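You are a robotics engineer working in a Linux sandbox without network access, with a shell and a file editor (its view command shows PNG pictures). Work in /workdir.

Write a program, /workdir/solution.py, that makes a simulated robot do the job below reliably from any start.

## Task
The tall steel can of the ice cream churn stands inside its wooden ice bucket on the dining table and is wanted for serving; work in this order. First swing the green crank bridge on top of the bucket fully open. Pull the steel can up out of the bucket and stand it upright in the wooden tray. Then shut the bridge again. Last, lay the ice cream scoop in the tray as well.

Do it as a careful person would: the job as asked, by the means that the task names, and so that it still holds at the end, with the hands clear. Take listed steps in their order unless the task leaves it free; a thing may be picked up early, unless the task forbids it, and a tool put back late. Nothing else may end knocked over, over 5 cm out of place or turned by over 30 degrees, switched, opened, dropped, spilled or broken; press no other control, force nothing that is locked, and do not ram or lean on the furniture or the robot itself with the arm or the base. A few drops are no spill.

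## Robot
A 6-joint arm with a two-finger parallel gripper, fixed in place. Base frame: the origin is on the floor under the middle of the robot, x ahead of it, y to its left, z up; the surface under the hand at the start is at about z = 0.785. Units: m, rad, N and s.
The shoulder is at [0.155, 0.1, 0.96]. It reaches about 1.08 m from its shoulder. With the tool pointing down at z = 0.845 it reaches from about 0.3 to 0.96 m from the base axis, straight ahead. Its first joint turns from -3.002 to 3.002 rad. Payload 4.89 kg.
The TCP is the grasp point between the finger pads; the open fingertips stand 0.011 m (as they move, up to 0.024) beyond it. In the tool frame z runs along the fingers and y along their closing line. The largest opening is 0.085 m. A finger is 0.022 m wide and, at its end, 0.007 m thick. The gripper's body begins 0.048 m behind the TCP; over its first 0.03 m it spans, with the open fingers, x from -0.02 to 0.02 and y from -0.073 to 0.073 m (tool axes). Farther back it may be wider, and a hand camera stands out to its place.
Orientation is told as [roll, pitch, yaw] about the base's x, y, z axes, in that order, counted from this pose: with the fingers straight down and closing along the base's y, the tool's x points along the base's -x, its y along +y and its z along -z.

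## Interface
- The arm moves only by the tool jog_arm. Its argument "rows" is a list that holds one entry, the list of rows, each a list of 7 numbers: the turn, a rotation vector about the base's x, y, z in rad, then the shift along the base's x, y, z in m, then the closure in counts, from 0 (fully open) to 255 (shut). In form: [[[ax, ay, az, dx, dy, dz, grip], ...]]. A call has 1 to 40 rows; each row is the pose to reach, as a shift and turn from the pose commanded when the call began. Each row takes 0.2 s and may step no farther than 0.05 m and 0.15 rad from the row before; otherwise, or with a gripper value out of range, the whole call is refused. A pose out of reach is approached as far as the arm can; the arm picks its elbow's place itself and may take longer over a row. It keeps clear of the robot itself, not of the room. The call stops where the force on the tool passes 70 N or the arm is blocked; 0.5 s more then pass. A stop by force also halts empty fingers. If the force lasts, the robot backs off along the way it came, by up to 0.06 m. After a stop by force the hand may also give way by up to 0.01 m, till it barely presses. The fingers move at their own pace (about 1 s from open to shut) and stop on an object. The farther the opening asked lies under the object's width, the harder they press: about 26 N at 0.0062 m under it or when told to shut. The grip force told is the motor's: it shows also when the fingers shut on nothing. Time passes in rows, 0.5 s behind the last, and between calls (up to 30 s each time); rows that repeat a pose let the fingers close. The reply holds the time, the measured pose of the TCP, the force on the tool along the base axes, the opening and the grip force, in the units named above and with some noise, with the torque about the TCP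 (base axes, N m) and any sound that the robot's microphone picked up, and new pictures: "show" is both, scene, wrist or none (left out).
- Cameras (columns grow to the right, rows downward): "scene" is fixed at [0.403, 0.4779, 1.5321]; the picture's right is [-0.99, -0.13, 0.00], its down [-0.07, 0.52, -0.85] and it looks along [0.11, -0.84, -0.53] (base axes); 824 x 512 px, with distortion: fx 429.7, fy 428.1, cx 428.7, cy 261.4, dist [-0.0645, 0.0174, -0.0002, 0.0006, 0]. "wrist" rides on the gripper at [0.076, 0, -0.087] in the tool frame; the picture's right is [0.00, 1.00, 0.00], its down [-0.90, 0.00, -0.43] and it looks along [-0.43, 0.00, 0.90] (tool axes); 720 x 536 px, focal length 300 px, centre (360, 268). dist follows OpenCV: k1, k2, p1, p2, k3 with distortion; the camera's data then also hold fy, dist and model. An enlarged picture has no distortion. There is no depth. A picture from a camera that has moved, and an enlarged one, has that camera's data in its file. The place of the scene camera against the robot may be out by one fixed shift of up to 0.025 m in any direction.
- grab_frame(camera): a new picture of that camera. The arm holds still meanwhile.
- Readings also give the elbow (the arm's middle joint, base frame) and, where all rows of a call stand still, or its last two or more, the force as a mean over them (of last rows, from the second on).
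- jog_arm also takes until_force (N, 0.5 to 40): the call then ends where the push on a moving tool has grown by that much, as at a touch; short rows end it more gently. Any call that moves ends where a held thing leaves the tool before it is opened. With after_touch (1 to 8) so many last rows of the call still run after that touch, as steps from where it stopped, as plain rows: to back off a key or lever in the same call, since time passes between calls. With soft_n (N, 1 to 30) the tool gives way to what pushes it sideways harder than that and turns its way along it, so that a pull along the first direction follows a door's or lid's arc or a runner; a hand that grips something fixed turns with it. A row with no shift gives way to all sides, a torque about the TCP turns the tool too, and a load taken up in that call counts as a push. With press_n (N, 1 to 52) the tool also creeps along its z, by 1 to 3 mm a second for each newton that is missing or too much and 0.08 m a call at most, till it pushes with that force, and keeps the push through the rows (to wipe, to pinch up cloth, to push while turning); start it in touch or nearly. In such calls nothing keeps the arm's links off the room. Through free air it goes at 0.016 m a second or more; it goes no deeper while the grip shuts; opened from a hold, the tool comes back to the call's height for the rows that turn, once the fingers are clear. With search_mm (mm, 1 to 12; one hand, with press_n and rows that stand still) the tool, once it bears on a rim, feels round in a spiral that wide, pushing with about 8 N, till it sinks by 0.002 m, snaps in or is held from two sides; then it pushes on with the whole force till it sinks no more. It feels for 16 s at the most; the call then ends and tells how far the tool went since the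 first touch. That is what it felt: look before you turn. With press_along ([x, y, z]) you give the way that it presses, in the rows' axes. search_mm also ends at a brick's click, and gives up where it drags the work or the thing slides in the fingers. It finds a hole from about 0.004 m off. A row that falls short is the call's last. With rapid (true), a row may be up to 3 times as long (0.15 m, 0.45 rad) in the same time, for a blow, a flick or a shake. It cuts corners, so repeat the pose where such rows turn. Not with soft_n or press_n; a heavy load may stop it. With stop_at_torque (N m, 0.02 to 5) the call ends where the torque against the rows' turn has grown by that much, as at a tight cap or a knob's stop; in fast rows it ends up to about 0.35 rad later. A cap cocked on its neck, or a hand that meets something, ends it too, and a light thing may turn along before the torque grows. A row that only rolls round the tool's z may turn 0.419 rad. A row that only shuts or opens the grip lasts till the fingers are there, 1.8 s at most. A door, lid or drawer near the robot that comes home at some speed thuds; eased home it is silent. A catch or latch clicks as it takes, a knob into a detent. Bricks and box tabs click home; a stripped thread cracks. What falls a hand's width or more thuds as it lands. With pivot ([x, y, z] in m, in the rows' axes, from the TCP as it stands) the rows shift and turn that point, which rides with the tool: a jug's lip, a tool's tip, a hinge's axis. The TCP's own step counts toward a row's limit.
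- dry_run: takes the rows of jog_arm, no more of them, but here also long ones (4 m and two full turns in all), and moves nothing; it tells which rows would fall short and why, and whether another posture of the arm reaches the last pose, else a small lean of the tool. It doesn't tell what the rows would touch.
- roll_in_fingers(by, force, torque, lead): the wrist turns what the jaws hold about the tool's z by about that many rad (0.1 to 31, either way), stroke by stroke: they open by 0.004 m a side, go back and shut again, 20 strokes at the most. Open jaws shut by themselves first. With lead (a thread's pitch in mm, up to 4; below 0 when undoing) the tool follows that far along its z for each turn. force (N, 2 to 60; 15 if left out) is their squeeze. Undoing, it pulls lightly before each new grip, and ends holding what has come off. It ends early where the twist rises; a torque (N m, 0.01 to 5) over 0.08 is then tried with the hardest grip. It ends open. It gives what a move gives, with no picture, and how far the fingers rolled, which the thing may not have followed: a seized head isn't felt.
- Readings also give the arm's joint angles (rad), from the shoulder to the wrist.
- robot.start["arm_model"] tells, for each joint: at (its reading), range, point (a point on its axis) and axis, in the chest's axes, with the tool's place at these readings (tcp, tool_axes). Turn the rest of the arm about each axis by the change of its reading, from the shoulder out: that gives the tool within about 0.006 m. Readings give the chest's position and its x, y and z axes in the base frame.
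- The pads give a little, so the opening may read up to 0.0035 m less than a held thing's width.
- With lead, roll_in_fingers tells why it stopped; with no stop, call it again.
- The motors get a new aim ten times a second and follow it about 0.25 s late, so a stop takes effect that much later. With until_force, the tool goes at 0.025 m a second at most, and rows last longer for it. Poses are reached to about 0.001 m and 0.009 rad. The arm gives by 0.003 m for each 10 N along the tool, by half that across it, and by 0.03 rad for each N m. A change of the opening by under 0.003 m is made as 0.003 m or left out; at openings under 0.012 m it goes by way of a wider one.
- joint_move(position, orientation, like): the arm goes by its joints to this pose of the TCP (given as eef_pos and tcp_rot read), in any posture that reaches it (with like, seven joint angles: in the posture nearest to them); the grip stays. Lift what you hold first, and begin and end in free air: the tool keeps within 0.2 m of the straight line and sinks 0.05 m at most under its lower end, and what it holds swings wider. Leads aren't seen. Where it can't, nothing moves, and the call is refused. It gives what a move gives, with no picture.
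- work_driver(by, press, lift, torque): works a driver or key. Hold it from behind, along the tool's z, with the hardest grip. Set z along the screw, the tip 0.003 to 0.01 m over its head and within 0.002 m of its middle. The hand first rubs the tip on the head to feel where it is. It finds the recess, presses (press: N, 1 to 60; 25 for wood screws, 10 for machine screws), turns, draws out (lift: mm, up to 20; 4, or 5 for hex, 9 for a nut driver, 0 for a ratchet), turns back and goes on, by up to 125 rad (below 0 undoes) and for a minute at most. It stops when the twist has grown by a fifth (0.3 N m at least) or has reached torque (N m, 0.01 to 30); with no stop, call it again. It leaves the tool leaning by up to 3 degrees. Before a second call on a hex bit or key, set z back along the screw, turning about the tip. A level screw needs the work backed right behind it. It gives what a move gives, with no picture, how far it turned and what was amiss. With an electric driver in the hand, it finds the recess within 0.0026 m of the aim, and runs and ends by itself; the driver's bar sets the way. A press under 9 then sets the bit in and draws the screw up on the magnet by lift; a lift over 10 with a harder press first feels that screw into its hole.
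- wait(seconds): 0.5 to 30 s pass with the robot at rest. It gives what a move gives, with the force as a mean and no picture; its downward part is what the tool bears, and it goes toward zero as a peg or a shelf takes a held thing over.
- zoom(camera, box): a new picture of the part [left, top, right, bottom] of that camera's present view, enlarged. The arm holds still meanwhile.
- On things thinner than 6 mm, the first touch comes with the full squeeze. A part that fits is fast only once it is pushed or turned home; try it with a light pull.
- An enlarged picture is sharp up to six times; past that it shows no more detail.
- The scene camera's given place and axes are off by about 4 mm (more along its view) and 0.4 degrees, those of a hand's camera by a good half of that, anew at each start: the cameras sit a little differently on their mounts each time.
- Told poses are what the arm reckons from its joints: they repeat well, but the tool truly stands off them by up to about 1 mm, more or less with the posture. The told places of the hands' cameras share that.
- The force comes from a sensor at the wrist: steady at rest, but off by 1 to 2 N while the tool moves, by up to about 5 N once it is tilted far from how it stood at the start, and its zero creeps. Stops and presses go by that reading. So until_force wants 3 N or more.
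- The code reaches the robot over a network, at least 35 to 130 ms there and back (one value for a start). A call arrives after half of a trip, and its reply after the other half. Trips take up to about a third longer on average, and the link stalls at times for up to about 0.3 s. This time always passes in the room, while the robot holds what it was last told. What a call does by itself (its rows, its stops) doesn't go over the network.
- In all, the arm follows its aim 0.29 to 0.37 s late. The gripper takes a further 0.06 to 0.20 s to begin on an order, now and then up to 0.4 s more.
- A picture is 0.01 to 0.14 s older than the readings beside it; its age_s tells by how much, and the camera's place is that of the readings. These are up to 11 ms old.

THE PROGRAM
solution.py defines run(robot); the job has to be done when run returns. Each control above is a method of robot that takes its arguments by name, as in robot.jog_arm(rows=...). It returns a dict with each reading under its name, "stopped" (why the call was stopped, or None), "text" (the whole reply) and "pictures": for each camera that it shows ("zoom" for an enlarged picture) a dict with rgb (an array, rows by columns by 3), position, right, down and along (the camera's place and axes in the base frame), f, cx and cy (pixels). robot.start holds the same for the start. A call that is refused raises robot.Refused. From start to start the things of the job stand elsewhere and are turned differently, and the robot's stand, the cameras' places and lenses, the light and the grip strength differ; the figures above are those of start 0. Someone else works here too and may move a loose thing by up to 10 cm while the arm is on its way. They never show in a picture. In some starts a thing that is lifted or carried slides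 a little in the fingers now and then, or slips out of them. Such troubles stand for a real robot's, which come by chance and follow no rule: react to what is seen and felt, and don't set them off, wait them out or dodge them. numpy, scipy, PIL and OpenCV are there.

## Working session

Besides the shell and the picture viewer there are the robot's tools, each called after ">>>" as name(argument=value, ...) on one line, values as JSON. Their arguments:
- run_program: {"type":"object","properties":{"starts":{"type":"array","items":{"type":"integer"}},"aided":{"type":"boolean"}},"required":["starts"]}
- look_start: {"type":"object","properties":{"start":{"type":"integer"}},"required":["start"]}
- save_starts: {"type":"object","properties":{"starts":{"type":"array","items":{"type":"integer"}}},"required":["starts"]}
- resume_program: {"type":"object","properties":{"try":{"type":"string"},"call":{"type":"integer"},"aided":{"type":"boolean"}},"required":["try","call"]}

Start 0 reads:
time_s: 0.0
eef_pos: [0.3719, -0.1102, 1.3859]
tcp_rot: [0.0, 0.0, 0.0]
contact_force: [0.0, 0.0, 0.0]
ft_torque: [0.0, 0.0, 0.0]
gripper_width: 0.0851
grasp_force: 0.0
joint angles: [-0.756, -0.229, 0.0, 1.094, 0.866, 1.571, -0.756]
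elbow: [-0.005, 0.0711, 1.3739]
chest position: [0.0001, 0.0002, 0.96]
chest axes: [[1.0, -0.0004, 0.0], [0.0004, 1.0, 0.0], [0.0, 0.0, 1.0]]
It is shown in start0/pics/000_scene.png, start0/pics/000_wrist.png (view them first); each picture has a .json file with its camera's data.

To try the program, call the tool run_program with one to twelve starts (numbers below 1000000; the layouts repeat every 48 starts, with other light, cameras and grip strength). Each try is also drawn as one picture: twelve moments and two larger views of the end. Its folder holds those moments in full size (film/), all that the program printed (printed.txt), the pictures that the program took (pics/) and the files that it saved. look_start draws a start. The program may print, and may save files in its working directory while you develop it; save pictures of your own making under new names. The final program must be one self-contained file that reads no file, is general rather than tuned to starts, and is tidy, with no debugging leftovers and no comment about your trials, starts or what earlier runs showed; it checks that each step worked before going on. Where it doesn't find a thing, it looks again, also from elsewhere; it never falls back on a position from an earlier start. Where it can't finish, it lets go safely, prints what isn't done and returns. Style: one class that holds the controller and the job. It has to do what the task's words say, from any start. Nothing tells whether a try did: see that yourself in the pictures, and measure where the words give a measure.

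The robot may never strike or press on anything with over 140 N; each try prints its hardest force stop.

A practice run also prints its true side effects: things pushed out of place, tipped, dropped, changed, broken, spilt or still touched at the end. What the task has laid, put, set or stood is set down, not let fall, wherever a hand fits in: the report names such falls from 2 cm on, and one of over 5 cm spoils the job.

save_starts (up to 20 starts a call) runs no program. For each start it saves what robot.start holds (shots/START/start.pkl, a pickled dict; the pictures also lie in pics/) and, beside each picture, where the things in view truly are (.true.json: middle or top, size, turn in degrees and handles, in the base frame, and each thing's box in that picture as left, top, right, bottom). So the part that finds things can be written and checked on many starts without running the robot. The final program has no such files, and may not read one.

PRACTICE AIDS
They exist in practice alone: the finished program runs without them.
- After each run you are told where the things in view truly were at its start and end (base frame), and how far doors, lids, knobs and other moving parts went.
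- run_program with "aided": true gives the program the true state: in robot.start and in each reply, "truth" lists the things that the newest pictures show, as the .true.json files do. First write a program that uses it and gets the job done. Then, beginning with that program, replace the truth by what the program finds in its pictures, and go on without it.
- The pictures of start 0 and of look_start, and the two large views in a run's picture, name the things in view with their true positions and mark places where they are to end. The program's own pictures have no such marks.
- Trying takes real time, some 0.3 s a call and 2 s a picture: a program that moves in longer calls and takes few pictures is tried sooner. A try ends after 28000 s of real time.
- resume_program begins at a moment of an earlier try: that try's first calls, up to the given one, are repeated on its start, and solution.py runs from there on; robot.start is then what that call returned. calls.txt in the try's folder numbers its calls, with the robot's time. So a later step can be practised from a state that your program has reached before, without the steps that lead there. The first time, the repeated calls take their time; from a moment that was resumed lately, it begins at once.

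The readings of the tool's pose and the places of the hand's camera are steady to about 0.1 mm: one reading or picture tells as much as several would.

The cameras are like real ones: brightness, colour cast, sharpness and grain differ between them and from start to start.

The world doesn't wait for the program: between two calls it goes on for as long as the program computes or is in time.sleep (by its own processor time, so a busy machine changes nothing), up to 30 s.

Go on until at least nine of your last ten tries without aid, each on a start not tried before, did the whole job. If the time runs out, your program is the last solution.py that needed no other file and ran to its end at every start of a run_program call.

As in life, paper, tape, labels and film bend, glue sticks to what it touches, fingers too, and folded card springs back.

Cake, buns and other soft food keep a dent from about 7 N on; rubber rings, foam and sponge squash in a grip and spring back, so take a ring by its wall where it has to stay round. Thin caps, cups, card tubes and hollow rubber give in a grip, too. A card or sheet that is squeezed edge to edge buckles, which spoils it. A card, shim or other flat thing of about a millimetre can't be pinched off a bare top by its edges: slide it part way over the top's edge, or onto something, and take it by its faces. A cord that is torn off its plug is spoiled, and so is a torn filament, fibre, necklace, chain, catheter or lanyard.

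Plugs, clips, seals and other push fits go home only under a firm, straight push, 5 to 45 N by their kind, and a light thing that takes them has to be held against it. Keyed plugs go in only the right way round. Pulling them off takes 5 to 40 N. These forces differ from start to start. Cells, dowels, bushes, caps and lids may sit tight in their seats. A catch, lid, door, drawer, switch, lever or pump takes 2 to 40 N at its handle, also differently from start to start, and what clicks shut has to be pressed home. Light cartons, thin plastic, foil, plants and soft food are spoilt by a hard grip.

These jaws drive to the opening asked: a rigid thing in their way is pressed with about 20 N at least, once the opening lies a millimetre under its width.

```bash
cd /workdir; ls -laR . | head -50; cat start0/pics/*.json; nproc; free -g; python3 -V; python3 -c "import cv2, scipy, numpy; print(cv2.__version__, scipy.__version__, numpy.__version__)"
```

```text
.:
total 16
drwxr-xr-x  4 agent agent 4096 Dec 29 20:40 .
drwxr-xr-x 22 root  root  4096 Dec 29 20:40 ..
drwxr-xr-x  2 agent agent 4096 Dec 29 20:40 pics
drwxr-xr-x  3 agent agent 4096 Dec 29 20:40 start0

./pics:
total 8
drwxr-xr-x 2 agent agent 4096 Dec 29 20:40 .
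drwxr-xr-x 4 agent agent 4096 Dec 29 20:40 ..

./start0:
total 12
drwxr-xr-x 3 agent agent 4096 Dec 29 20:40 .
drwxr-xr-x 4 agent agent 4096 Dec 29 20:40 ..
drwxr-xr-x 2 agent agent 4096 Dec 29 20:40 pics

./start0/pics:
total 1324
drwxr-xr-x 2 agent agent   4096 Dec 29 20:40 .
drwxr-xr-x 3 agent agent   4096 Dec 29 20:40 ..
-rw-r--r-- 1 agent agent    277 Jan  1  1970 000_scene.json
-rw-r--r-- 1 agent agent 716548 Jan  1  1970 000_scene.png
-rw-r--r-- 1 agent agent    193 Jan  1  1970 000_wrist.json
-rw-r--r-- 1 agent agent 620944 Jan  1  1970 000_wrist.png
{"position": [0.403, 0.4779, 1.5321], "right": [-0.9909, -0.1349, 0.0], "down": [-0.0714, 0.5245, -0.8484], "along": [0.1144, -0.8406, -0.5294], "f": 429.7, "cx": 428.7, "cy": 261.4, "fy": 428.1, "dist": [-0.0645, 0.0174, -0.0002, 0.0006, 0], "model": "radial", "age_s": 0.093}{"position": [0.2972, -0.1096, 1.4726], "right": [-0.0, 1.0, 0.0013], "down": [0.9031, -0.0005, 0.4294], "along": [0.4294, 0.0011, -0.9031], "f": 300.2, "cx": 360.0, "cy": 268.0, "age_s": 0.02}2
               total        used        free      shared  buff/cache   available
Mem:               3           0           3           0           0           3
Swap:              0           0           0
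Python 3.13.15
4.12.0 1.16.1 2.3.5
```

View /workdir/start0/pics/000_scene.png

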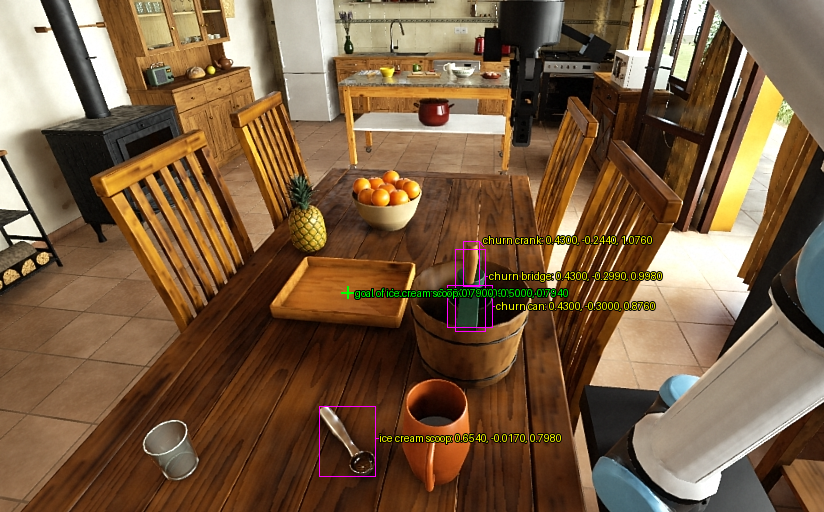

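View /workdir/start0/pics/000_wrist.png

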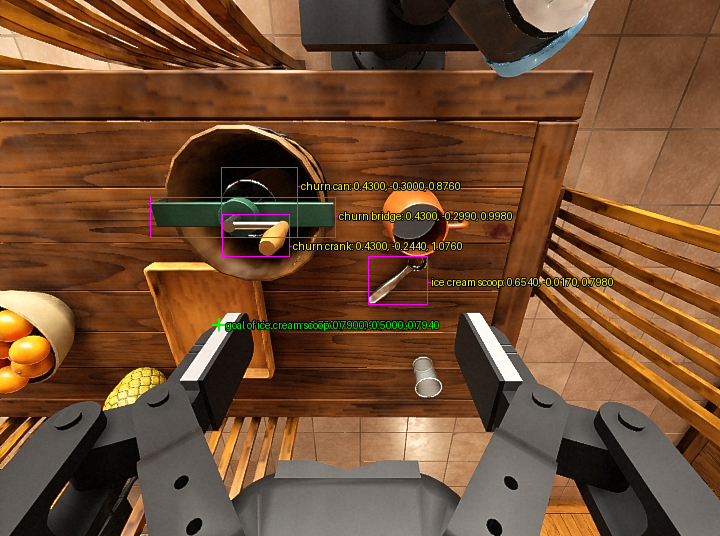

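>>> save_starts(starts=[0,1,2,3,4,5,6,7,8,9,10,11,12,13,14,15,16,17,18,19])

```text
shots/0: start.pkl, pics/000_scene.true.json, pics/000_wrist.true.json
shots/1: start.pkl, pics/000_scene.true.json, pics/000_wrist.true.json
shots/2: start.pkl, pics/000_scene.true.json, pics/000_wrist.true.json
shots/3: start.pkl, pics/000_scene.true.json, pics/000_wrist.true.json
shots/4: start.pkl, pics/000_scene.true.json, pics/000_wrist.true.json
shots/5: start.pkl, pics/000_scene.true.json, pics/000_wrist.true.json
shots/6: start.pkl, pics/000_scene.true.json, pics/000_wrist.true.json
shots/7: start.pkl, pics/000_scene.true.json, pics/000_wrist.true.json
shots/8: start.pkl, pics/000_scene.true.json, pics/000_wrist.true.json
shots/9: start.pkl, pics/000_scene.true.json, pics/000_wrist.true.json
shots/10: start.pkl, pics/000_scene.true.json, pics/000_wrist.true.json
shots/11: start.pkl, pics/000_scene.true.json, pics/000_wrist.true.json
shots/12: start.pkl, pics/000_scene.true.json, pics/000_wrist.true.json
shots/13: start.pkl, pics/000_scene.true.json, pics/000_wrist.true.json
shots/14: start.pkl, pics/000_scene.true.json, pics/000_wrist.true.json
shots/15: start.pkl, pics/000_scene.true.json, pics/000_wrist.true.json
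shots/16: start.pkl, pics/000_scene.true.json, pics/000_wrist.true.json
shots/17: start.pkl, pics/000_scene.true.json, pics/000_wrist.true.json
shots/18: start.pkl, pics/000_scene.true.json, pics/000_wrist.true.json
shots/19: start.pkl, pics/000_scene.true.json, pics/000_wrist.true.json
```

>>> look_start(start=1)

```text
time_s: 0.0
eef_pos: [0.2518, -0.2953, 1.3852]
tcp_rot: [0.002, 0.0, 0.0]
contact_force: [0.0, 0.0, 0.0]
ft_torque: [0.0, 0.0, 0.0]
gripper_width: 0.0853
grasp_force: 0.1
joint angles: [-1.386, -0.18, 0.0, 1.061, 0.878, 1.571, -1.386]
elbow: [0.053, 0.076, 1.3779]
chest position: [-0.0001, -0.0001, 0.9601]
chest axes: [[1.0, 0.0, 0.0], [0.0, 1.0, 0.0], [0.0, 0.0, 1.0]]
pictures: runs/002_start1/pics/000_scene.png, runs/002_start1/pics/000_wrist.png
```

```bash
cd /workdir; ls shots/0 shots/0/pics; cat shots/0/pics/000_scene.true.json; echo; cat shots/0/pics/000_wrist.true.json; echo; python3 -c "
import pickle
d=pickle.load(open('shots/0/start.pkl','rb'))
for k,v in d.items():
    if k=='pictures':
        for c,p in v.items(): print(c,{a:(b if a!='rgb' else b.shape) for a,b in p.items()})
    else: print(k,v)
"
```

```text
shots/0:
pics
start.pkl

shots/0/pics:
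000_scene.json
000_scene.png
000_scene.true.json
000_wrist.json
000_wrist.png
000_wrist.true.json
{"time_s": 0.0, "things": [{"name": "churn bridge", "centre": [0.43, -0.299, 0.998], "handles": [[0.43, -0.157, 0.993]], "moves": "turns", "axis": [1.0, 0.0, 0.0], "pivot": [0.43, -0.44, 0.993], "now": -0.0, "shut_open": [0.0, 105.0], "box": [455, 249, 485, 331]}, {"name": "churn can", "centre": [0.43, -0.3, 0.876], "size": [0.1, 0.1, 0.165], "yaw": 180.0, "tilt": 0, "foot_top_z": [0.794, 0.959], "box": [447, 285, 492, 327]}, {"name": "wooden tray", "top": [0.79, -0.5, 0.794], "size": [0.33, 0.24], "yaw": 180.0}, {"name": "ice cream scoop", "centre": [0.654, -0.017, 0.798], "size": [0.19, 0.048, 0.026], "yaw": 136.0, "tilt": 0, "foot_top_z": [0.785, 0.811], "handles": [[0.684, -0.047, 0.798]], "box": [319, 406, 375, 476]}, {"name": "churn crank", "centre": [0.43, -0.244, 1.076], "handles": [[0.43, -0.22, 1.105]], "moves": "turns", "axis": [0.0, 0.0, -1.0], "pivot": [0.43, -0.3, 1.02], "now": 0.0, "shut_open": [0.0, 360.0], "box": [463, 241, 479, 286]}]}
{"time_s": 0.0, "things": [{"name": "churn bridge", "centre": [0.43, -0.299, 0.998], "handles": [[0.43, -0.157, 0.993]], "moves": "turns", "axis": [1.0, 0.0, 0.0], "pivot": [0.43, -0.44, 0.993], "now": -0.0, "shut_open": [0.0, 105.0], "box": [150, 197, 335, 237]}, {"name": "churn can", "centre": [0.43, -0.3, 0.876], "size": [0.1, 0.1, 0.165], "yaw": 180.0, "tilt": 0, "foot_top_z": [0.794, 0.959], "box": [221, 167, 297, 237]}, {"name": "wooden tray", "top": [0.79, -0.5, 0.794], "size": [0.33, 0.24], "yaw": 180.0}, {"name": "ice cream scoop", "centre": [0.654, -0.017, 0.798], "size": [0.19, 0.048, 0.026], "yaw": 136.0, "tilt": 0, "foot_top_z": [0.785, 0.811], "handles": [[0.684, -0.047, 0.798]], "box": [368, 256, 427, 304]}, {"name":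 "churn crank", "centre": [0.43, -0.244, 1.076], "handles": [[0.43, -0.22, 1.105]], "moves": "turns", "axis": [0.0, 0.0, -1.0], "pivot": [0.43, -0.3, 1.02], "now": 0.0, "shut_open": [0.0, 360.0], "box": [222, 214, 289, 256]}]}
stopped None
text time_s: 0.0
eef_pos: [0.3719, -0.1102, 1.3859]
tcp_rot: [0.0, 0.0, 0.0]
contact_force: [0.0, 0.0, 0.0]
ft_torque: [0.0, 0.0, 0.0]
gripper_width: 0.0851
grasp_force: 0.0
joint angles: [-0.756, -0.229, 0.0, 1.094, 0.866, 1.571, -0.756]
elbow: [-0.005, 0.0711, 1.3739]
chest position: [0.0001, 0.0002, 0.96]
chest axes: [[1.0, -0.0004, 0.0], [0.0004, 1.0, 0.0], [0.0, 0.0, 1.0]]
time_s 0.0
eef_pos [0.3719, -0.1102, 1.3859]
tcp_rot [0.0, 0.0, 0.0]
contact_force [0.0, 0.0, 0.0]
ft_torque [0.0, 0.0, 0.0]
gripper_width 0.0851
grasp_force 0.0
joint angles [-0.756, -0.229, 0.0, 1.094, 0.866, 1.571, -0.756]
elbow [-0.005, 0.0711, 1.3739]
chest position [0.0001, 0.0002, 0.96]
chest axes [[1.0, -0.0004, 0.0], [0.0004, 1.0, 0.0], [0.0, 0.0, 1.0]]
scene {'position': array([0.403 , 0.4779, 1.5321]), 'right': array([-0.9909, -0.1349,  0.    ]), 'down': array([-0.0714,  0.5245, -0.8484]), 'along': array([ 0.1144, -0.8406, -0.5294]), 'f': 429.7, 'cx': 428.7, 'cy': 261.4, 'fy': 428.1, 'dist': array([-0.0645,  0.0174, -0.0002,  0.0006,  0.    ]), 'model': 'radial', 'age_s': 0.093, 'rgb': (512, 824, 3)}
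wrist {'position': array([ 0.2972, -0.1096,  1.4726]), 'right': array([-0.    ,  1.    ,  0.0013]), 'down': array([ 9.031e-01, -5.000e-04,  4.294e-01]), 'along': array([ 0.4294,  0.0011, -0.9031]), 'f': 300.2, 'cx': 360.0, 'cy': 268.0, 'age_s': 0.02, 'rgb': (536, 720, 3)}
arm_model {'at': [-0.75538, -0.22794, 0.0, 1.09432, 0.86568, 1.57097, -0.75503], 'range': [[-2.96706, 2.96706], [-1.65806, 1.95477], [0.0, 0.0], [0.03491, 2.86234], [-1.15192, 4.76475], [-2.96706, 2.96706], [-3.05433, 3.05433]], 'point': [[0.06, 0.0, 0.0], [0.1546, 0.1005, 0.0], [0.1546, 0.1005, 0.0], [-0.0051, 0.0709, 0.414], [0.2123, -0.1338, 0.6679], [0.2994, -0.0414, 0.6679], [0.3722, -0.1099, 0.5678]], 'axis': [[0.0, 0.0, 1.0], [0.6856, 0.728, 0.0], [0.0, 0.0, 0.0], [0.6856, 0.728, 0.0], [-0.6856, -0.728, 0.0], [-0.728, 0.6856, 0.0007], [-0.0007, 0.0003, -1.0]], 'slides': [False, False, False, False, False, False, False], 'tcp': [0.3721, -0.1099, 0.4258], 'tool_axes': [[-1.0, 0.0004, 0.0007], [0.0004, 1.0, 0.0003], [-0.0007, 0.0003, -1.0]]}
```

>>> save_starts(starts=[20,21,22,23,24,25,26,27,28,29,30,31,32,33,34,35,36,37,38,39])

```text
shots/20: start.pkl, pics/000_scene.true.json, pics/000_wrist.true.json
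shots/21: start.pkl, pics/000_scene.true.json, pics/000_wrist.true.json
shots/22: start.pkl, pics/000_scene.true.json, pics/000_wrist.true.json
shots/23: start.pkl, pics/000_scene.true.json, pics/000_wrist.true.json
shots/24: start.pkl, pics/000_scene.true.json, pics/000_wrist.true.json
shots/25: start.pkl, pics/000_scene.true.json, pics/000_wrist.true.json
shots/26: start.pkl, pics/000_scene.true.json, pics/000_wrist.true.json
shots/27: start.pkl, pics/000_scene.true.json, pics/000_wrist.true.json
shots/28: start.pkl, pics/000_scene.true.json, pics/000_wrist.true.json
shots/29: start.pkl, pics/000_scene.true.json, pics/000_wrist.true.json
shots/30: start.pkl, pics/000_scene.true.json, pics/000_wrist.true.json
shots/31: start.pkl, pics/000_scene.true.json, pics/000_wrist.true.json
shots/32: start.pkl, pics/000_scene.true.json, pics/000_wrist.true.json
shots/33: start.pkl, pics/000_scene.true.json, pics/000_wrist.true.json
shots/34: start.pkl, pics/000_scene.true.json, pics/000_wrist.true.json
shots/35: start.pkl, pics/000_scene.true.json, pics/000_wrist.true.json
shots/36: start.pkl, pics/000_scene.true.json, pics/000_wrist.true.json
shots/37: start.pkl, pics/000_scene.true.json, pics/000_wrist.true.json
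shots/38: start.pkl, pics/000_scene.true.json, pics/000_wrist.true.json
shots/39: start.pkl, pics/000_scene.true.json, pics/000_wrist.true.json
```

>>> save_starts(starts=[40,41,42,43,44,45,46,47])

```text
shots/40: start.pkl, pics/000_scene.true.json, pics/000_wrist.true.json
shots/41: start.pkl, pics/000_scene.true.json, pics/000_wrist.true.json
shots/42: start.pkl, pics/000_scene.true.json, pics/000_wrist.true.json
shots/43: start.pkl, pics/000_scene.true.json, pics/000_wrist.true.json
shots/44: start.pkl, pics/000_scene.true.json, pics/000_wrist.true.json
shots/45: start.pkl, pics/000_scene.true.json, pics/000_wrist.true.json
shots/46: start.pkl, pics/000_scene.true.json, pics/000_wrist.true.json
shots/47: start.pkl, pics/000_scene.true.json, pics/000_wrist.true.json
```

```bash
cd /workdir; cat > tab.py <<'E'
import json,pickle,numpy as np
for s in range(48):
    T={}
    for c in ('scene','wrist'):
        for t in json.load(open(f'shots/{s}/pics/000_{c}.true.json'))['things']: T.setdefault(t['name'],t)
    d=pickle.load(open(f'shots/{s}/start.pkl','rb'))
    b=T.get('churn bridge');c=T.get('churn can');tr=T.get('wooden tray');sc=T.get('ice cream scoop');cr=T.get('churn crank')
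    h=np.array(b['handles'][0])-b['pivot']
    print(s,'eef',d['eef_pos'],'| piv',b['pivot'],'ang %.0f len %.3f'%(np.degrees(np.arctan2(h[1],h[0])),np.linalg.norm(h)),b['shut_open'][1],b['now'],'| can',c and (c['centre'],c['size'],c['yaw']),'| tray',tr and (tr['top'],tr['size'],tr['yaw']),'| sc',sc and (sc['centre'],sc['size'],sc['yaw']),'| cr',cr and (cr['now'],np.round(np.array(cr['handles'][0])-cr['pivot'],3).tolist()), list(set(T)-{'churn bridge','churn can','wooden tray','ice cream scoop','churn crank'}))
E
python3 tab.py
cat > mont.py <<'E'
import sys,cv2,numpy as np
out=sys.argv[1]; n=int(sys.argv[2]); w=int(sys.argv[3]); fs=sys.argv[4:]
ims=[]
for f in fs:
    im=cv2.imread(f); im=cv2.resize(im,(w,int(im.shape[0]*w/im.shape[1])),interpolation=cv2.INTER_AREA)
    cv2.putText(im,f[-32:],(3,12),0,0.4,(0,255,255),1); ims.append(im)
H=max(i.shape[0] for i in ims)
ims=[np.pad(i,((0,H-i.shape[0]),(0,0),(0,0))) for i in ims]
while len(ims)%n: ims.append(ims[0]*0)
cv2.imwrite(out,np.vstack([np.hstack(ims[i:i+n]) for i in range(0,len(ims),n)]))
E
python3 mont.py m1.png 3 600 $(for i in 1 2 3 4 5 6 7 8 9 10 11 12; do echo shots/$i/pics/000_scene.png; done); python3 mont.py m2.png 3 600 $(for i in 1 2 3 4 5 6 7 8 9 10 11 12; do echo shots/$i/pics/000_wrist.png; done)
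```

```text
0 eef [0.3719, -0.1102, 1.3859] | piv [0.43, -0.44, 0.993] ang 90 len 0.283 105.0 -0.0 | can ([0.43, -0.3, 0.876], [0.1, 0.1, 0.165], 180.0) | tray ([0.79, -0.5, 0.794], [0.33, 0.24], 180.0) | sc ([0.654, -0.017, 0.798], [0.19, 0.048, 0.026], 136.0) | cr (0.0, [0.0, 0.08, 0.085]) []
1 eef [0.2518, -0.2953, 1.3852] | piv [0.43, -0.39, 0.993] ang 90 len 0.283 105.0 -0.0 | can ([0.43, -0.25, 0.876], [0.1, 0.1, 0.165], -180.0) | tray ([0.79, -0.45, 0.794], [0.33, 0.24], 180.0) | sc ([0.757, 0.038, 0.798], [0.19, 0.048, 0.026], -116.0) | cr (0.0, [0.0, 0.08, 0.085]) []
2 eef [0.2743, -0.2754, 1.3856] | piv [0.48, -0.44, 0.993] ang 90 len 0.283 105.0 -0.0 | can ([0.48, -0.3, 0.876], [0.1, 0.1, 0.165], 180.0) | tray ([0.84, -0.5, 0.794], [0.33, 0.24], 180.0) | sc ([0.719, 0.019, 0.798], [0.19, 0.048, 0.026], -155.0) | cr (0.0, [0.0, 0.08, 0.085]) []
3 eef [0.3873, 0.0225, 1.3859] | piv [0.43, -0.49, 0.993] ang 90 len 0.283 105.0 -0.0 | can ([0.43, -0.35, 0.876], [0.1, 0.1, 0.165], 180.0) | tray ([0.79, -0.55, 0.794], [0.33, 0.24], 180.0) | sc ([0.923, -0.252, 0.798], [0.19, 0.048, 0.026], 53.0) | cr (0.0, [0.0, 0.08, 0.085]) []
4 eef [0.3326, -0.1999, 1.4164] | piv [0.43, -0.49, 0.993] ang 90 len 0.283 105.0 -0.0 | can ([0.43, -0.35, 0.876], [0.1, 0.1, 0.165], -180.0) | tray ([0.79, -0.55, 0.794], [0.33, 0.24], 180.0) | sc ([0.868, -0.208, 0.798], [0.19, 0.048, 0.026], -148.0) | cr (0.0, [0.0, 0.08, 0.085]) []
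5 eef [0.2862, -0.2621, 1.4301] | piv [0.48, -0.44, 0.993] ang 90 len 0.283 105.0 -0.0 | can ([0.48, -0.3, 0.876], [0.1, 0.1, 0.165], -180.0) | tray ([0.84, -0.5, 0.794], [0.33, 0.24], 180.0) | sc ([0.889, -0.181, 0.798], [0.19, 0.048, 0.026], 40.0) | cr (0.0, [0.0, 0.08, 0.085]) []
6 eef [0.2127, -0.4443, 1.3865] | piv [0.48, -0.44, 0.993] ang 90 len 0.283 105.0 -0.0 | can ([0.48, -0.3, 0.876], [0.1, 0.1, 0.165], 180.0) | tray ([0.84, -0.5, 0.794], [0.33, 0.24], 180.0) | sc ([0.692, -0.052, 0.798], [0.19, 0.048, 0.026], -123.0) | cr None []
7 eef [0.3875, -0.0265, 1.3857] | piv [0.48, -0.39, 0.993] ang 90 len 0.283 105.0 -0.0 | can ([0.48, -0.25, 0.876], [0.1, 0.1, 0.165], 180.0) | tray ([0.84, -0.45, 0.794], [0.33, 0.24], 180.0) | sc ([0.738, 0.007, 0.798], [0.19, 0.048, 0.026], -41.0) | cr (0.0, [0.0, 0.08, 0.085]) []
8 eef [0.3197, -0.2201, 1.3859] | piv [0.43, -0.39, 0.993] ang 90 len 0.283 105.0 -0.0 | can ([0.43, -0.25, 0.876], [0.1, 0.1, 0.165], 180.0) | tray ([0.79, -0.45, 0.794], [0.33, 0.24], 180.0) | sc ([0.821, 0.01, 0.798], [0.19, 0.048, 0.026], 179.0) | cr (0.0, [0.0, 0.08, 0.085]) []
9 eef [0.2578, -0.3982, 1.3859] | piv [0.43, -0.44, 0.993] ang 90 len 0.283 105.0 -0.0 | can ([0.43, -0.3, 0.876], [0.1, 0.1, 0.165], 180.0) | tray ([0.79, -0.5, 0.794], [0.33, 0.24], 180.0) | sc ([0.659, 0.043, 0.798], [0.19, 0.048, 0.026], -137.0) | cr (0.0, [0.0, 0.08, 0.085]) []
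10 eef [0.3784, 0.0852, 1.4088] | piv [0.43, -0.49, 0.993] ang 90 len 0.283 105.0 -0.0 | can ([0.43, -0.35, 0.876], [0.1, 0.1, 0.165], 180.0) | tray ([0.79, -0.55, 0.794], [0.33, 0.24], 180.0) | sc ([0.847, -0.15, 0.798], [0.19, 0.048, 0.026], -115.0) | cr None []
11 eef [0.2952, -0.2518, 1.3857] | piv [0.382, -0.509, 0.993] ang 45 len 0.283 105.0 -0.0 | can ([0.481, -0.41, 0.876], [0.1, 0.1, 0.165], 135.0) | tray ([0.594, -0.806, 0.794], [0.33, 0.24], 135.0) | sc ([0.752, -0.465, 0.798], [0.19, 0.048, 0.026], -92.0) | cr (0.0, [0.056, 0.056, 0.085]) []
12 eef [0.1383, 0.3624, 1.3855] | piv [0.49, 0.43, 0.993] ang 180 len 0.283 105.0 -0.0 | can ([0.35, 0.43, 0.876], [0.1, 0.1, 0.165], -90.0) | tray ([0.55, 0.79, 0.794], [0.33, 0.24], -90.0) | sc ([0.219, 0.899, 0.798], [0.19, 0.048, 0.026], -178.0) | cr (0.0, [-0.08, 0.0, 0.085]) []
13 eef [0.1724, -0.3481, 1.4422] | piv [0.43, -0.49, 0.993] ang 90 len 0.283 105.0 -0.0 | can ([0.43, -0.35, 0.876], [0.1, 0.1, 0.165], -180.0) | tray ([0.79, -0.55, 0.794], [0.33, 0.24], 180.0) | sc ([0.87, -0.227, 0.798], [0.19, 0.048, 0.026], -32.0) | cr None []
14 eef [0.1475, -0.488, 1.3862] | piv [0.43, -0.49, 0.993] ang 90 len 0.283 105.0 -0.0 | can ([0.43, -0.35, 0.876], [0.1, 0.1, 0.165], -180.0) | tray ([0.79, -0.55, 0.794], [0.33, 0.24], 180.0) | sc ([0.672, -0.145, 0.798], [0.19, 0.048, 0.026], -165.0) | cr None []
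15 eef [0.3581, -0.1489, 1.3858] | piv [0.43, -0.39, 0.993] ang 90 len 0.283 105.0 -0.0 | can ([0.43, -0.25, 0.876], [0.1, 0.1, 0.165], -180.0) | tray ([0.79, -0.45, 0.794], [0.33, 0.24], 180.0) | sc ([0.747, -0.024, 0.798], [0.19, 0.048, 0.026], 118.0) | cr (0.0, [0.0, 0.08, 0.085]) []
16 eef [0.2979, -0.2484, 1.3856] | piv [0.48, -0.39, 0.993] ang 90 len 0.283 105.0 -0.0 | can ([0.48, -0.25, 0.876], [0.1, 0.1, 0.165], 180.0) | tray ([0.84, -0.45, 0.794], [0.33, 0.24], 180.0) | sc ([0.769, -0.015, 0.798], [0.19, 0.048, 0.026], -172.0) | cr (0.0, [0.0, 0.08, 0.085]) []
17 eef [0.3835, 0.057, 1.3859] | piv [0.43, -0.49, 0.993] ang 90 len 0.283 105.0 -0.0 | can ([0.43, -0.35, 0.876], [0.1, 0.1, 0.165], -180.0) | tray ([0.79, -0.55, 0.794], [0.33, 0.24], 180.0) | sc ([0.914, -0.239, 0.798], [0.19, 0.048, 0.026], 117.0) | cr None []
18 eef [0.3873, 0.0131, 1.3858] | piv [0.43, -0.39, 0.993] ang 90 len 0.283 105.0 -0.0 | can ([0.43, -0.25, 0.876], [0.1, 0.1, 0.165], -180.0) | tray ([0.79, -0.45, 0.794], [0.33, 0.24], 180.0) | sc ([0.826, -0.135, 0.798], [0.19, 0.048, 0.026], -58.0) | cr (0.0, [0.0, 0.08, 0.085]) []
19 eef [0.3579, -0.149, 1.3859] | piv [0.43, -0.49, 0.993] ang 90 len 0.283 105.0 -0.0 | can ([0.43, -0.35, 0.876], [0.1, 0.1, 0.165], 180.0) | tray ([0.79, -0.55, 0.794], [0.33, 0.24], 180.0) | sc ([0.919, -0.244, 0.798], [0.19, 0.048, 0.026], -161.0) | cr (0.0, [0.0, 0.08, 0.085]) []
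20 eef [0.215, -0.5176, 1.3859] | piv [0.48, -0.44, 0.993] ang 90 len 0.283 105.0 -0.0 | can ([0.48, -0.3, 0.876], [0.1, 0.1, 0.165], -180.0) | tray ([0.84, -0.5, 0.794], [0.33, 0.24], 180.0) | sc ([0.861, -0.076, 0.798], [0.19, 0.048, 0.026], 75.0) | cr None []
21 eef [0.3042, -0.2409, 1.4138] | piv [0.48, -0.44, 0.993] ang 90 len 0.283 105.0 -0.0 | can ([0.48, -0.3, 0.876], [0.1, 0.1, 0.165], -180.0) | tray ([0.84, -0.5, 0.794], [0.33, 0.24], 180.0) | sc ([0.847, -0.095, 0.798], [0.19, 0.048, 0.026], 47.0) | cr (0.0, [0.0, 0.08, 0.085]) []
22 eef [0.3768, -0.0927, 1.3857] | piv [0.48, -0.39, 0.993] ang 90 len 0.283 105.0 -0.0 | can ([0.48, -0.25, 0.876], [0.1, 0.1, 0.165], -180.0) | tray ([0.84, -0.45, 0.794], [0.33, 0.24], 180.0) | sc ([0.794, 0.064, 0.798], [0.19, 0.048, 0.026], 149.0) | cr (0.0, [0.0, 0.08, 0.085]) []
23 eef [0.3182, 0.2228, 1.3854] | piv [0.49, 0.43, 0.993] ang 180 len 0.283 105.0 -0.0 | can ([0.35, 0.43, 0.876], [0.1, 0.1, 0.165], -90.0) | tray ([0.55, 0.79, 0.794], [0.33, 0.24], -90.0) | sc ([0.179, 0.858, 0.798], [0.19, 0.048, 0.026], -103.0) | cr (0.0, [-0.08, 0.0, 0.085]) []
24 eef [0.3288, -0.206, 1.4113] | piv [0.43, -0.49, 0.993] ang 90 len 0.283 105.0 -0.0 | can ([0.43, -0.35, 0.876], [0.1, 0.1, 0.165], 180.0) | tray ([0.79, -0.55, 0.794], [0.33, 0.24], 180.0) | sc ([0.625, -0.207, 0.798], [0.19, 0.048, 0.026], 80.0) | cr (0.0, [0.0, 0.08, 0.085]) []
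25 eef [0.3859, -0.0425, 1.3866] | piv [0.43, -0.49, 0.993] ang 90 len 0.283 105.0 -0.0 | can ([0.43, -0.35, 0.876], [0.1, 0.1, 0.165], 180.0) | tray ([0.79, -0.55, 0.794], [0.33, 0.24], 180.0) | sc ([0.964, -0.243, 0.798], [0.19, 0.048, 0.026], 55.0) | cr (0.0, [0.0, 0.08, 0.085]) []
26 eef [0.2555, -0.3994, 1.386] | piv [0.43, -0.39, 0.993] ang 90 len 0.283 105.0 -0.0 | can ([0.43, -0.25, 0.876], [0.1, 0.1, 0.165], 180.0) | tray ([0.79, -0.45, 0.794], [0.33, 0.24], 180.0) | sc ([0.748, -0.073, 0.798], [0.19, 0.048, 0.026], 93.0) | cr (0.0, [0.0, 0.08, 0.085]) []
27 eef [0.3704, -0.1143, 1.43] | piv [0.43, -0.39, 0.993] ang 90 len 0.283 105.0 -0.0 | can ([0.43, -0.25, 0.876], [0.1, 0.1, 0.165], -180.0) | tray ([0.79, -0.45, 0.794], [0.33, 0.24], 180.0) | sc ([0.828, -0.087, 0.798], [0.19, 0.048, 0.026], -67.0) | cr (0.0, [0.0, 0.08, 0.085]) []
28 eef [0.3707, 0.1157, 1.4155] | piv [0.43, -0.39, 0.993] ang 90 len 0.283 105.0 -0.0 | can ([0.43, -0.25, 0.876], [0.1, 0.1, 0.165], 180.0) | tray ([0.79, -0.45, 0.794], [0.33, 0.24], 180.0) | sc ([0.912, -0.003, 0.798], [0.19, 0.048, 0.026], 18.0) | cr None []
29 eef [0.3882, -0.0026, 1.426] | piv [0.43, -0.49, 0.993] ang 90 len 0.283 105.0 -0.0 | can ([0.43, -0.35, 0.876], [0.1, 0.1, 0.165], 180.0) | tray ([0.79, -0.55, 0.794], [0.33, 0.24], 180.0) | sc ([0.766, -0.155, 0.798], [0.19, 0.048, 0.026], 11.0) | cr None []
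30 eef [0.388, -0.0055, 1.434] | piv [0.48, -0.39, 0.993] ang 90 len 0.283 105.0 -0.0 | can ([0.48, -0.25, 0.876], [0.1, 0.1, 0.165], 180.0) | tray ([0.84, -0.45, 0.794], [0.33, 0.24], 180.0) | sc ([0.695, 0.004, 0.798], [0.19, 0.048, 0.026], -169.0) | cr (0.0, [0.0, 0.08, 0.085]) []
31 eef [0.319, -0.2207, 1.3856] | piv [0.43, -0.39, 0.993] ang 90 len 0.283 105.0 -0.0 | can ([0.43, -0.25, 0.876], [0.1, 0.1, 0.165], 180.0) | tray ([0.79, -0.45, 0.794], [0.33, 0.24], 180.0) | sc ([0.744, -0.157, 0.798], [0.19, 0.048, 0.026], 170.0) | cr (0.0, [0.0, 0.08, 0.085]) []
32 eef [0.2453, -0.301, 1.3862] | piv [0.43, -0.49, 0.993] ang 90 len 0.283 105.0 -0.0 | can ([0.43, -0.35, 0.876], [0.1, 0.1, 0.165], 180.0) | tray ([0.79, -0.55, 0.794], [0.33, 0.24], 180.0) | sc ([0.601, -0.095, 0.798], [0.19, 0.048, 0.026], 100.0) | cr (0.0, [0.0, 0.08, 0.085]) []
33 eef [0.1683, -0.5339, 1.3864] | piv [0.43, -0.44, 0.993] ang 90 len 0.283 105.0 -0.0 | can ([0.43, -0.3, 0.876], [0.1, 0.1, 0.165], 180.0) | tray ([0.79, -0.5, 0.794], [0.33, 0.24], 180.0) | sc ([0.739, -0.094, 0.798], [0.19, 0.048, 0.026], 130.0) | cr None []
34 eef [0.3265, 0.2104, 1.418] | piv [0.651, 0.24, 0.993] ang 135 len 0.284 105.0 -0.0 | can ([0.552, 0.339, 0.876], [0.1, 0.1, 0.165], -135.0) | tray ([0.948, 0.453, 0.794], [0.33, 0.24], -135.0) | sc ([0.657, 0.578, 0.798], [0.19, 0.048, 0.026], 124.0) | cr (0.0, [-0.057, 0.057, 0.085]) []
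35 eef [0.2019, 0.3307, 1.3868] | piv [0.49, 0.43, 0.993] ang 180 len 0.283 105.0 -0.0 | can ([0.35, 0.43, 0.876], [0.1, 0.1, 0.165], -90.0) | tray ([0.55, 0.79, 0.794], [0.33, 0.24], -90.0) | sc ([0.2, 0.966, 0.798], [0.19, 0.048, 0.026], -164.0) | cr (0.0, [-0.08, 0.0, 0.085]) []
36 eef [0.3732, 0.1071, 1.4365] | piv [0.43, -0.44, 0.993] ang 90 len 0.283 105.0 -0.0 | can ([0.43, -0.3, 0.876], [0.1, 0.1, 0.165], 180.0) | tray ([0.79, -0.5, 0.794], [0.33, 0.24], 180.0) | sc ([0.588, -0.017, 0.798], [0.19, 0.048, 0.026], 89.0) | cr None []
37 eef [0.3866, -0.0329, 1.3861] | piv [0.48, -0.34, 0.993] ang 90 len 0.283 105.0 -0.0 | can ([0.48, -0.2, 0.876], [0.1, 0.1, 0.165], -180.0) | tray ([0.84, -0.4, 0.794], [0.33, 0.24], 180.0) | sc ([0.855, 0.044, 0.798], [0.19, 0.048, 0.026], -177.0) | cr (0.0, [0.0, 0.08, 0.085]) []
38 eef [0.3219, -0.2168, 1.4272] | piv [0.43, -0.44, 0.993] ang 90 len 0.283 105.0 -0.0 | can ([0.43, -0.3, 0.876], [0.1, 0.1, 0.165], 180.0) | tray ([0.79, -0.5, 0.794], [0.33, 0.24], 180.0) | sc ([0.841, -0.151, 0.798], [0.19, 0.048, 0.026], 81.0) | cr (0.0, [0.0, 0.08, 0.085]) []
39 eef [0.3808, -0.0742, 1.3862] | piv [0.43, -0.39, 0.993] ang 90 len 0.283 105.0 -0.0 | can ([0.43, -0.25, 0.876], [0.1, 0.1, 0.165], 180.0) | tray ([0.79, -0.45, 0.794], [0.33, 0.24], 180.0) | sc ([0.769, -0.208, 0.798], [0.19, 0.048, 0.026], 179.0) | cr (0.0, [0.0, 0.08, 0.085]) []
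40 eef [0.3693, 0.1167, 1.3866] | piv [0.651, 0.24, 0.993] ang 135 len 0.284 105.0 -0.0 | can ([0.552, 0.339, 0.876], [0.1, 0.1, 0.165], -135.0) | tray ([0.948, 0.453, 0.794], [0.33, 0.24], -135.0) | sc ([0.681, 0.585, 0.798], [0.19, 0.048, 0.026], -76.0) | cr (0.0, [-0.057, 0.057, 0.085]) []
41 eef [0.2572, 0.2904, 1.3862] | piv [0.65, 0.241, 0.993] ang 135 len 0.283 105.0 -0.0 | can ([0.551, 0.34, 0.876], [0.1, 0.1, 0.165], -135.0) | tray ([0.947, 0.453, 0.794], [0.33, 0.24], -135.0) | sc ([0.651, 0.591, 0.798], [0.19, 0.048, 0.026], 49.0) | cr (0.0, [-0.056, 0.056, 0.085]) []
42 eef [0.3179, -0.2222, 1.4284] | piv [0.43, -0.39, 0.993] ang 90 len 0.283 105.0 -0.0 | can ([0.43, -0.25, 0.876], [0.1, 0.1, 0.165], 180.0) | tray ([0.79, -0.45, 0.794], [0.33, 0.24], 180.0) | sc ([0.837, -0.125, 0.798], [0.19, 0.048, 0.026], 9.0) | cr (0.0, [0.0, 0.08, 0.085]) []
43 eef [0.3701, 0.1159, 1.3853] | piv [0.43, -0.39, 0.993] ang 90 len 0.283 105.0 -0.0 | can ([0.43, -0.25, 0.876], [0.1, 0.1, 0.165], -180.0) | tray ([0.79, -0.45, 0.794], [0.33, 0.24], 180.0) | sc ([0.881, -0.088, 0.798], [0.19, 0.048, 0.026], 165.0) | cr (0.0, [0.0, 0.08, 0.085]) []
44 eef [0.3799, -0.077, 1.3863] | piv [0.43, -0.39, 0.993] ang 90 len 0.283 105.0 -0.0 | can ([0.43, -0.25, 0.876], [0.1, 0.1, 0.165], 180.0) | tray ([0.79, -0.45, 0.794], [0.33, 0.24], 180.0) | sc ([0.717, -0.102, 0.798], [0.19, 0.048, 0.026], 168.0) | cr (0.0, [0.0, 0.08, 0.085]) []
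45 eef [0.376, 0.0958, 1.3862] | piv [0.43, -0.39, 0.993] ang 90 len 0.283 105.0 -0.0 | can ([0.43, -0.25, 0.876], [0.1, 0.1, 0.165], 180.0) | tray ([0.79, -0.45, 0.794], [0.33, 0.24], 180.0) | sc ([0.698, 0.03, 0.798], [0.19, 0.048, 0.026], -116.0) | cr (0.0, [0.0, 0.08, 0.085]) []
46 eef [0.3585, -0.1484, 1.3859] | piv [0.43, -0.49, 0.993] ang 90 len 0.283 105.0 -0.0 | can ([0.43, -0.35, 0.876], [0.1, 0.1, 0.165], 180.0) | tray ([0.79, -0.55, 0.794], [0.33, 0.24], 180.0) | sc ([0.675, -0.132, 0.798], [0.19, 0.048, 0.026], 156.0) | cr (0.0, [0.0, 0.08, 0.085]) []
47 eef [0.2392, -0.3055, 1.386] | piv [0.43, -0.49, 0.993] ang 90 len 0.283 105.0 -0.0 | can ([0.43, -0.35, 0.876], [0.1, 0.1, 0.165], 180.0) | tray ([0.79, -0.55, 0.794], [0.33, 0.24], 180.0) | sc ([0.899, -0.261, 0.798], [0.19, 0.048, 0.026], 0.0) | cr (0.0, [0.0, 0.08, 0.085]) []
```

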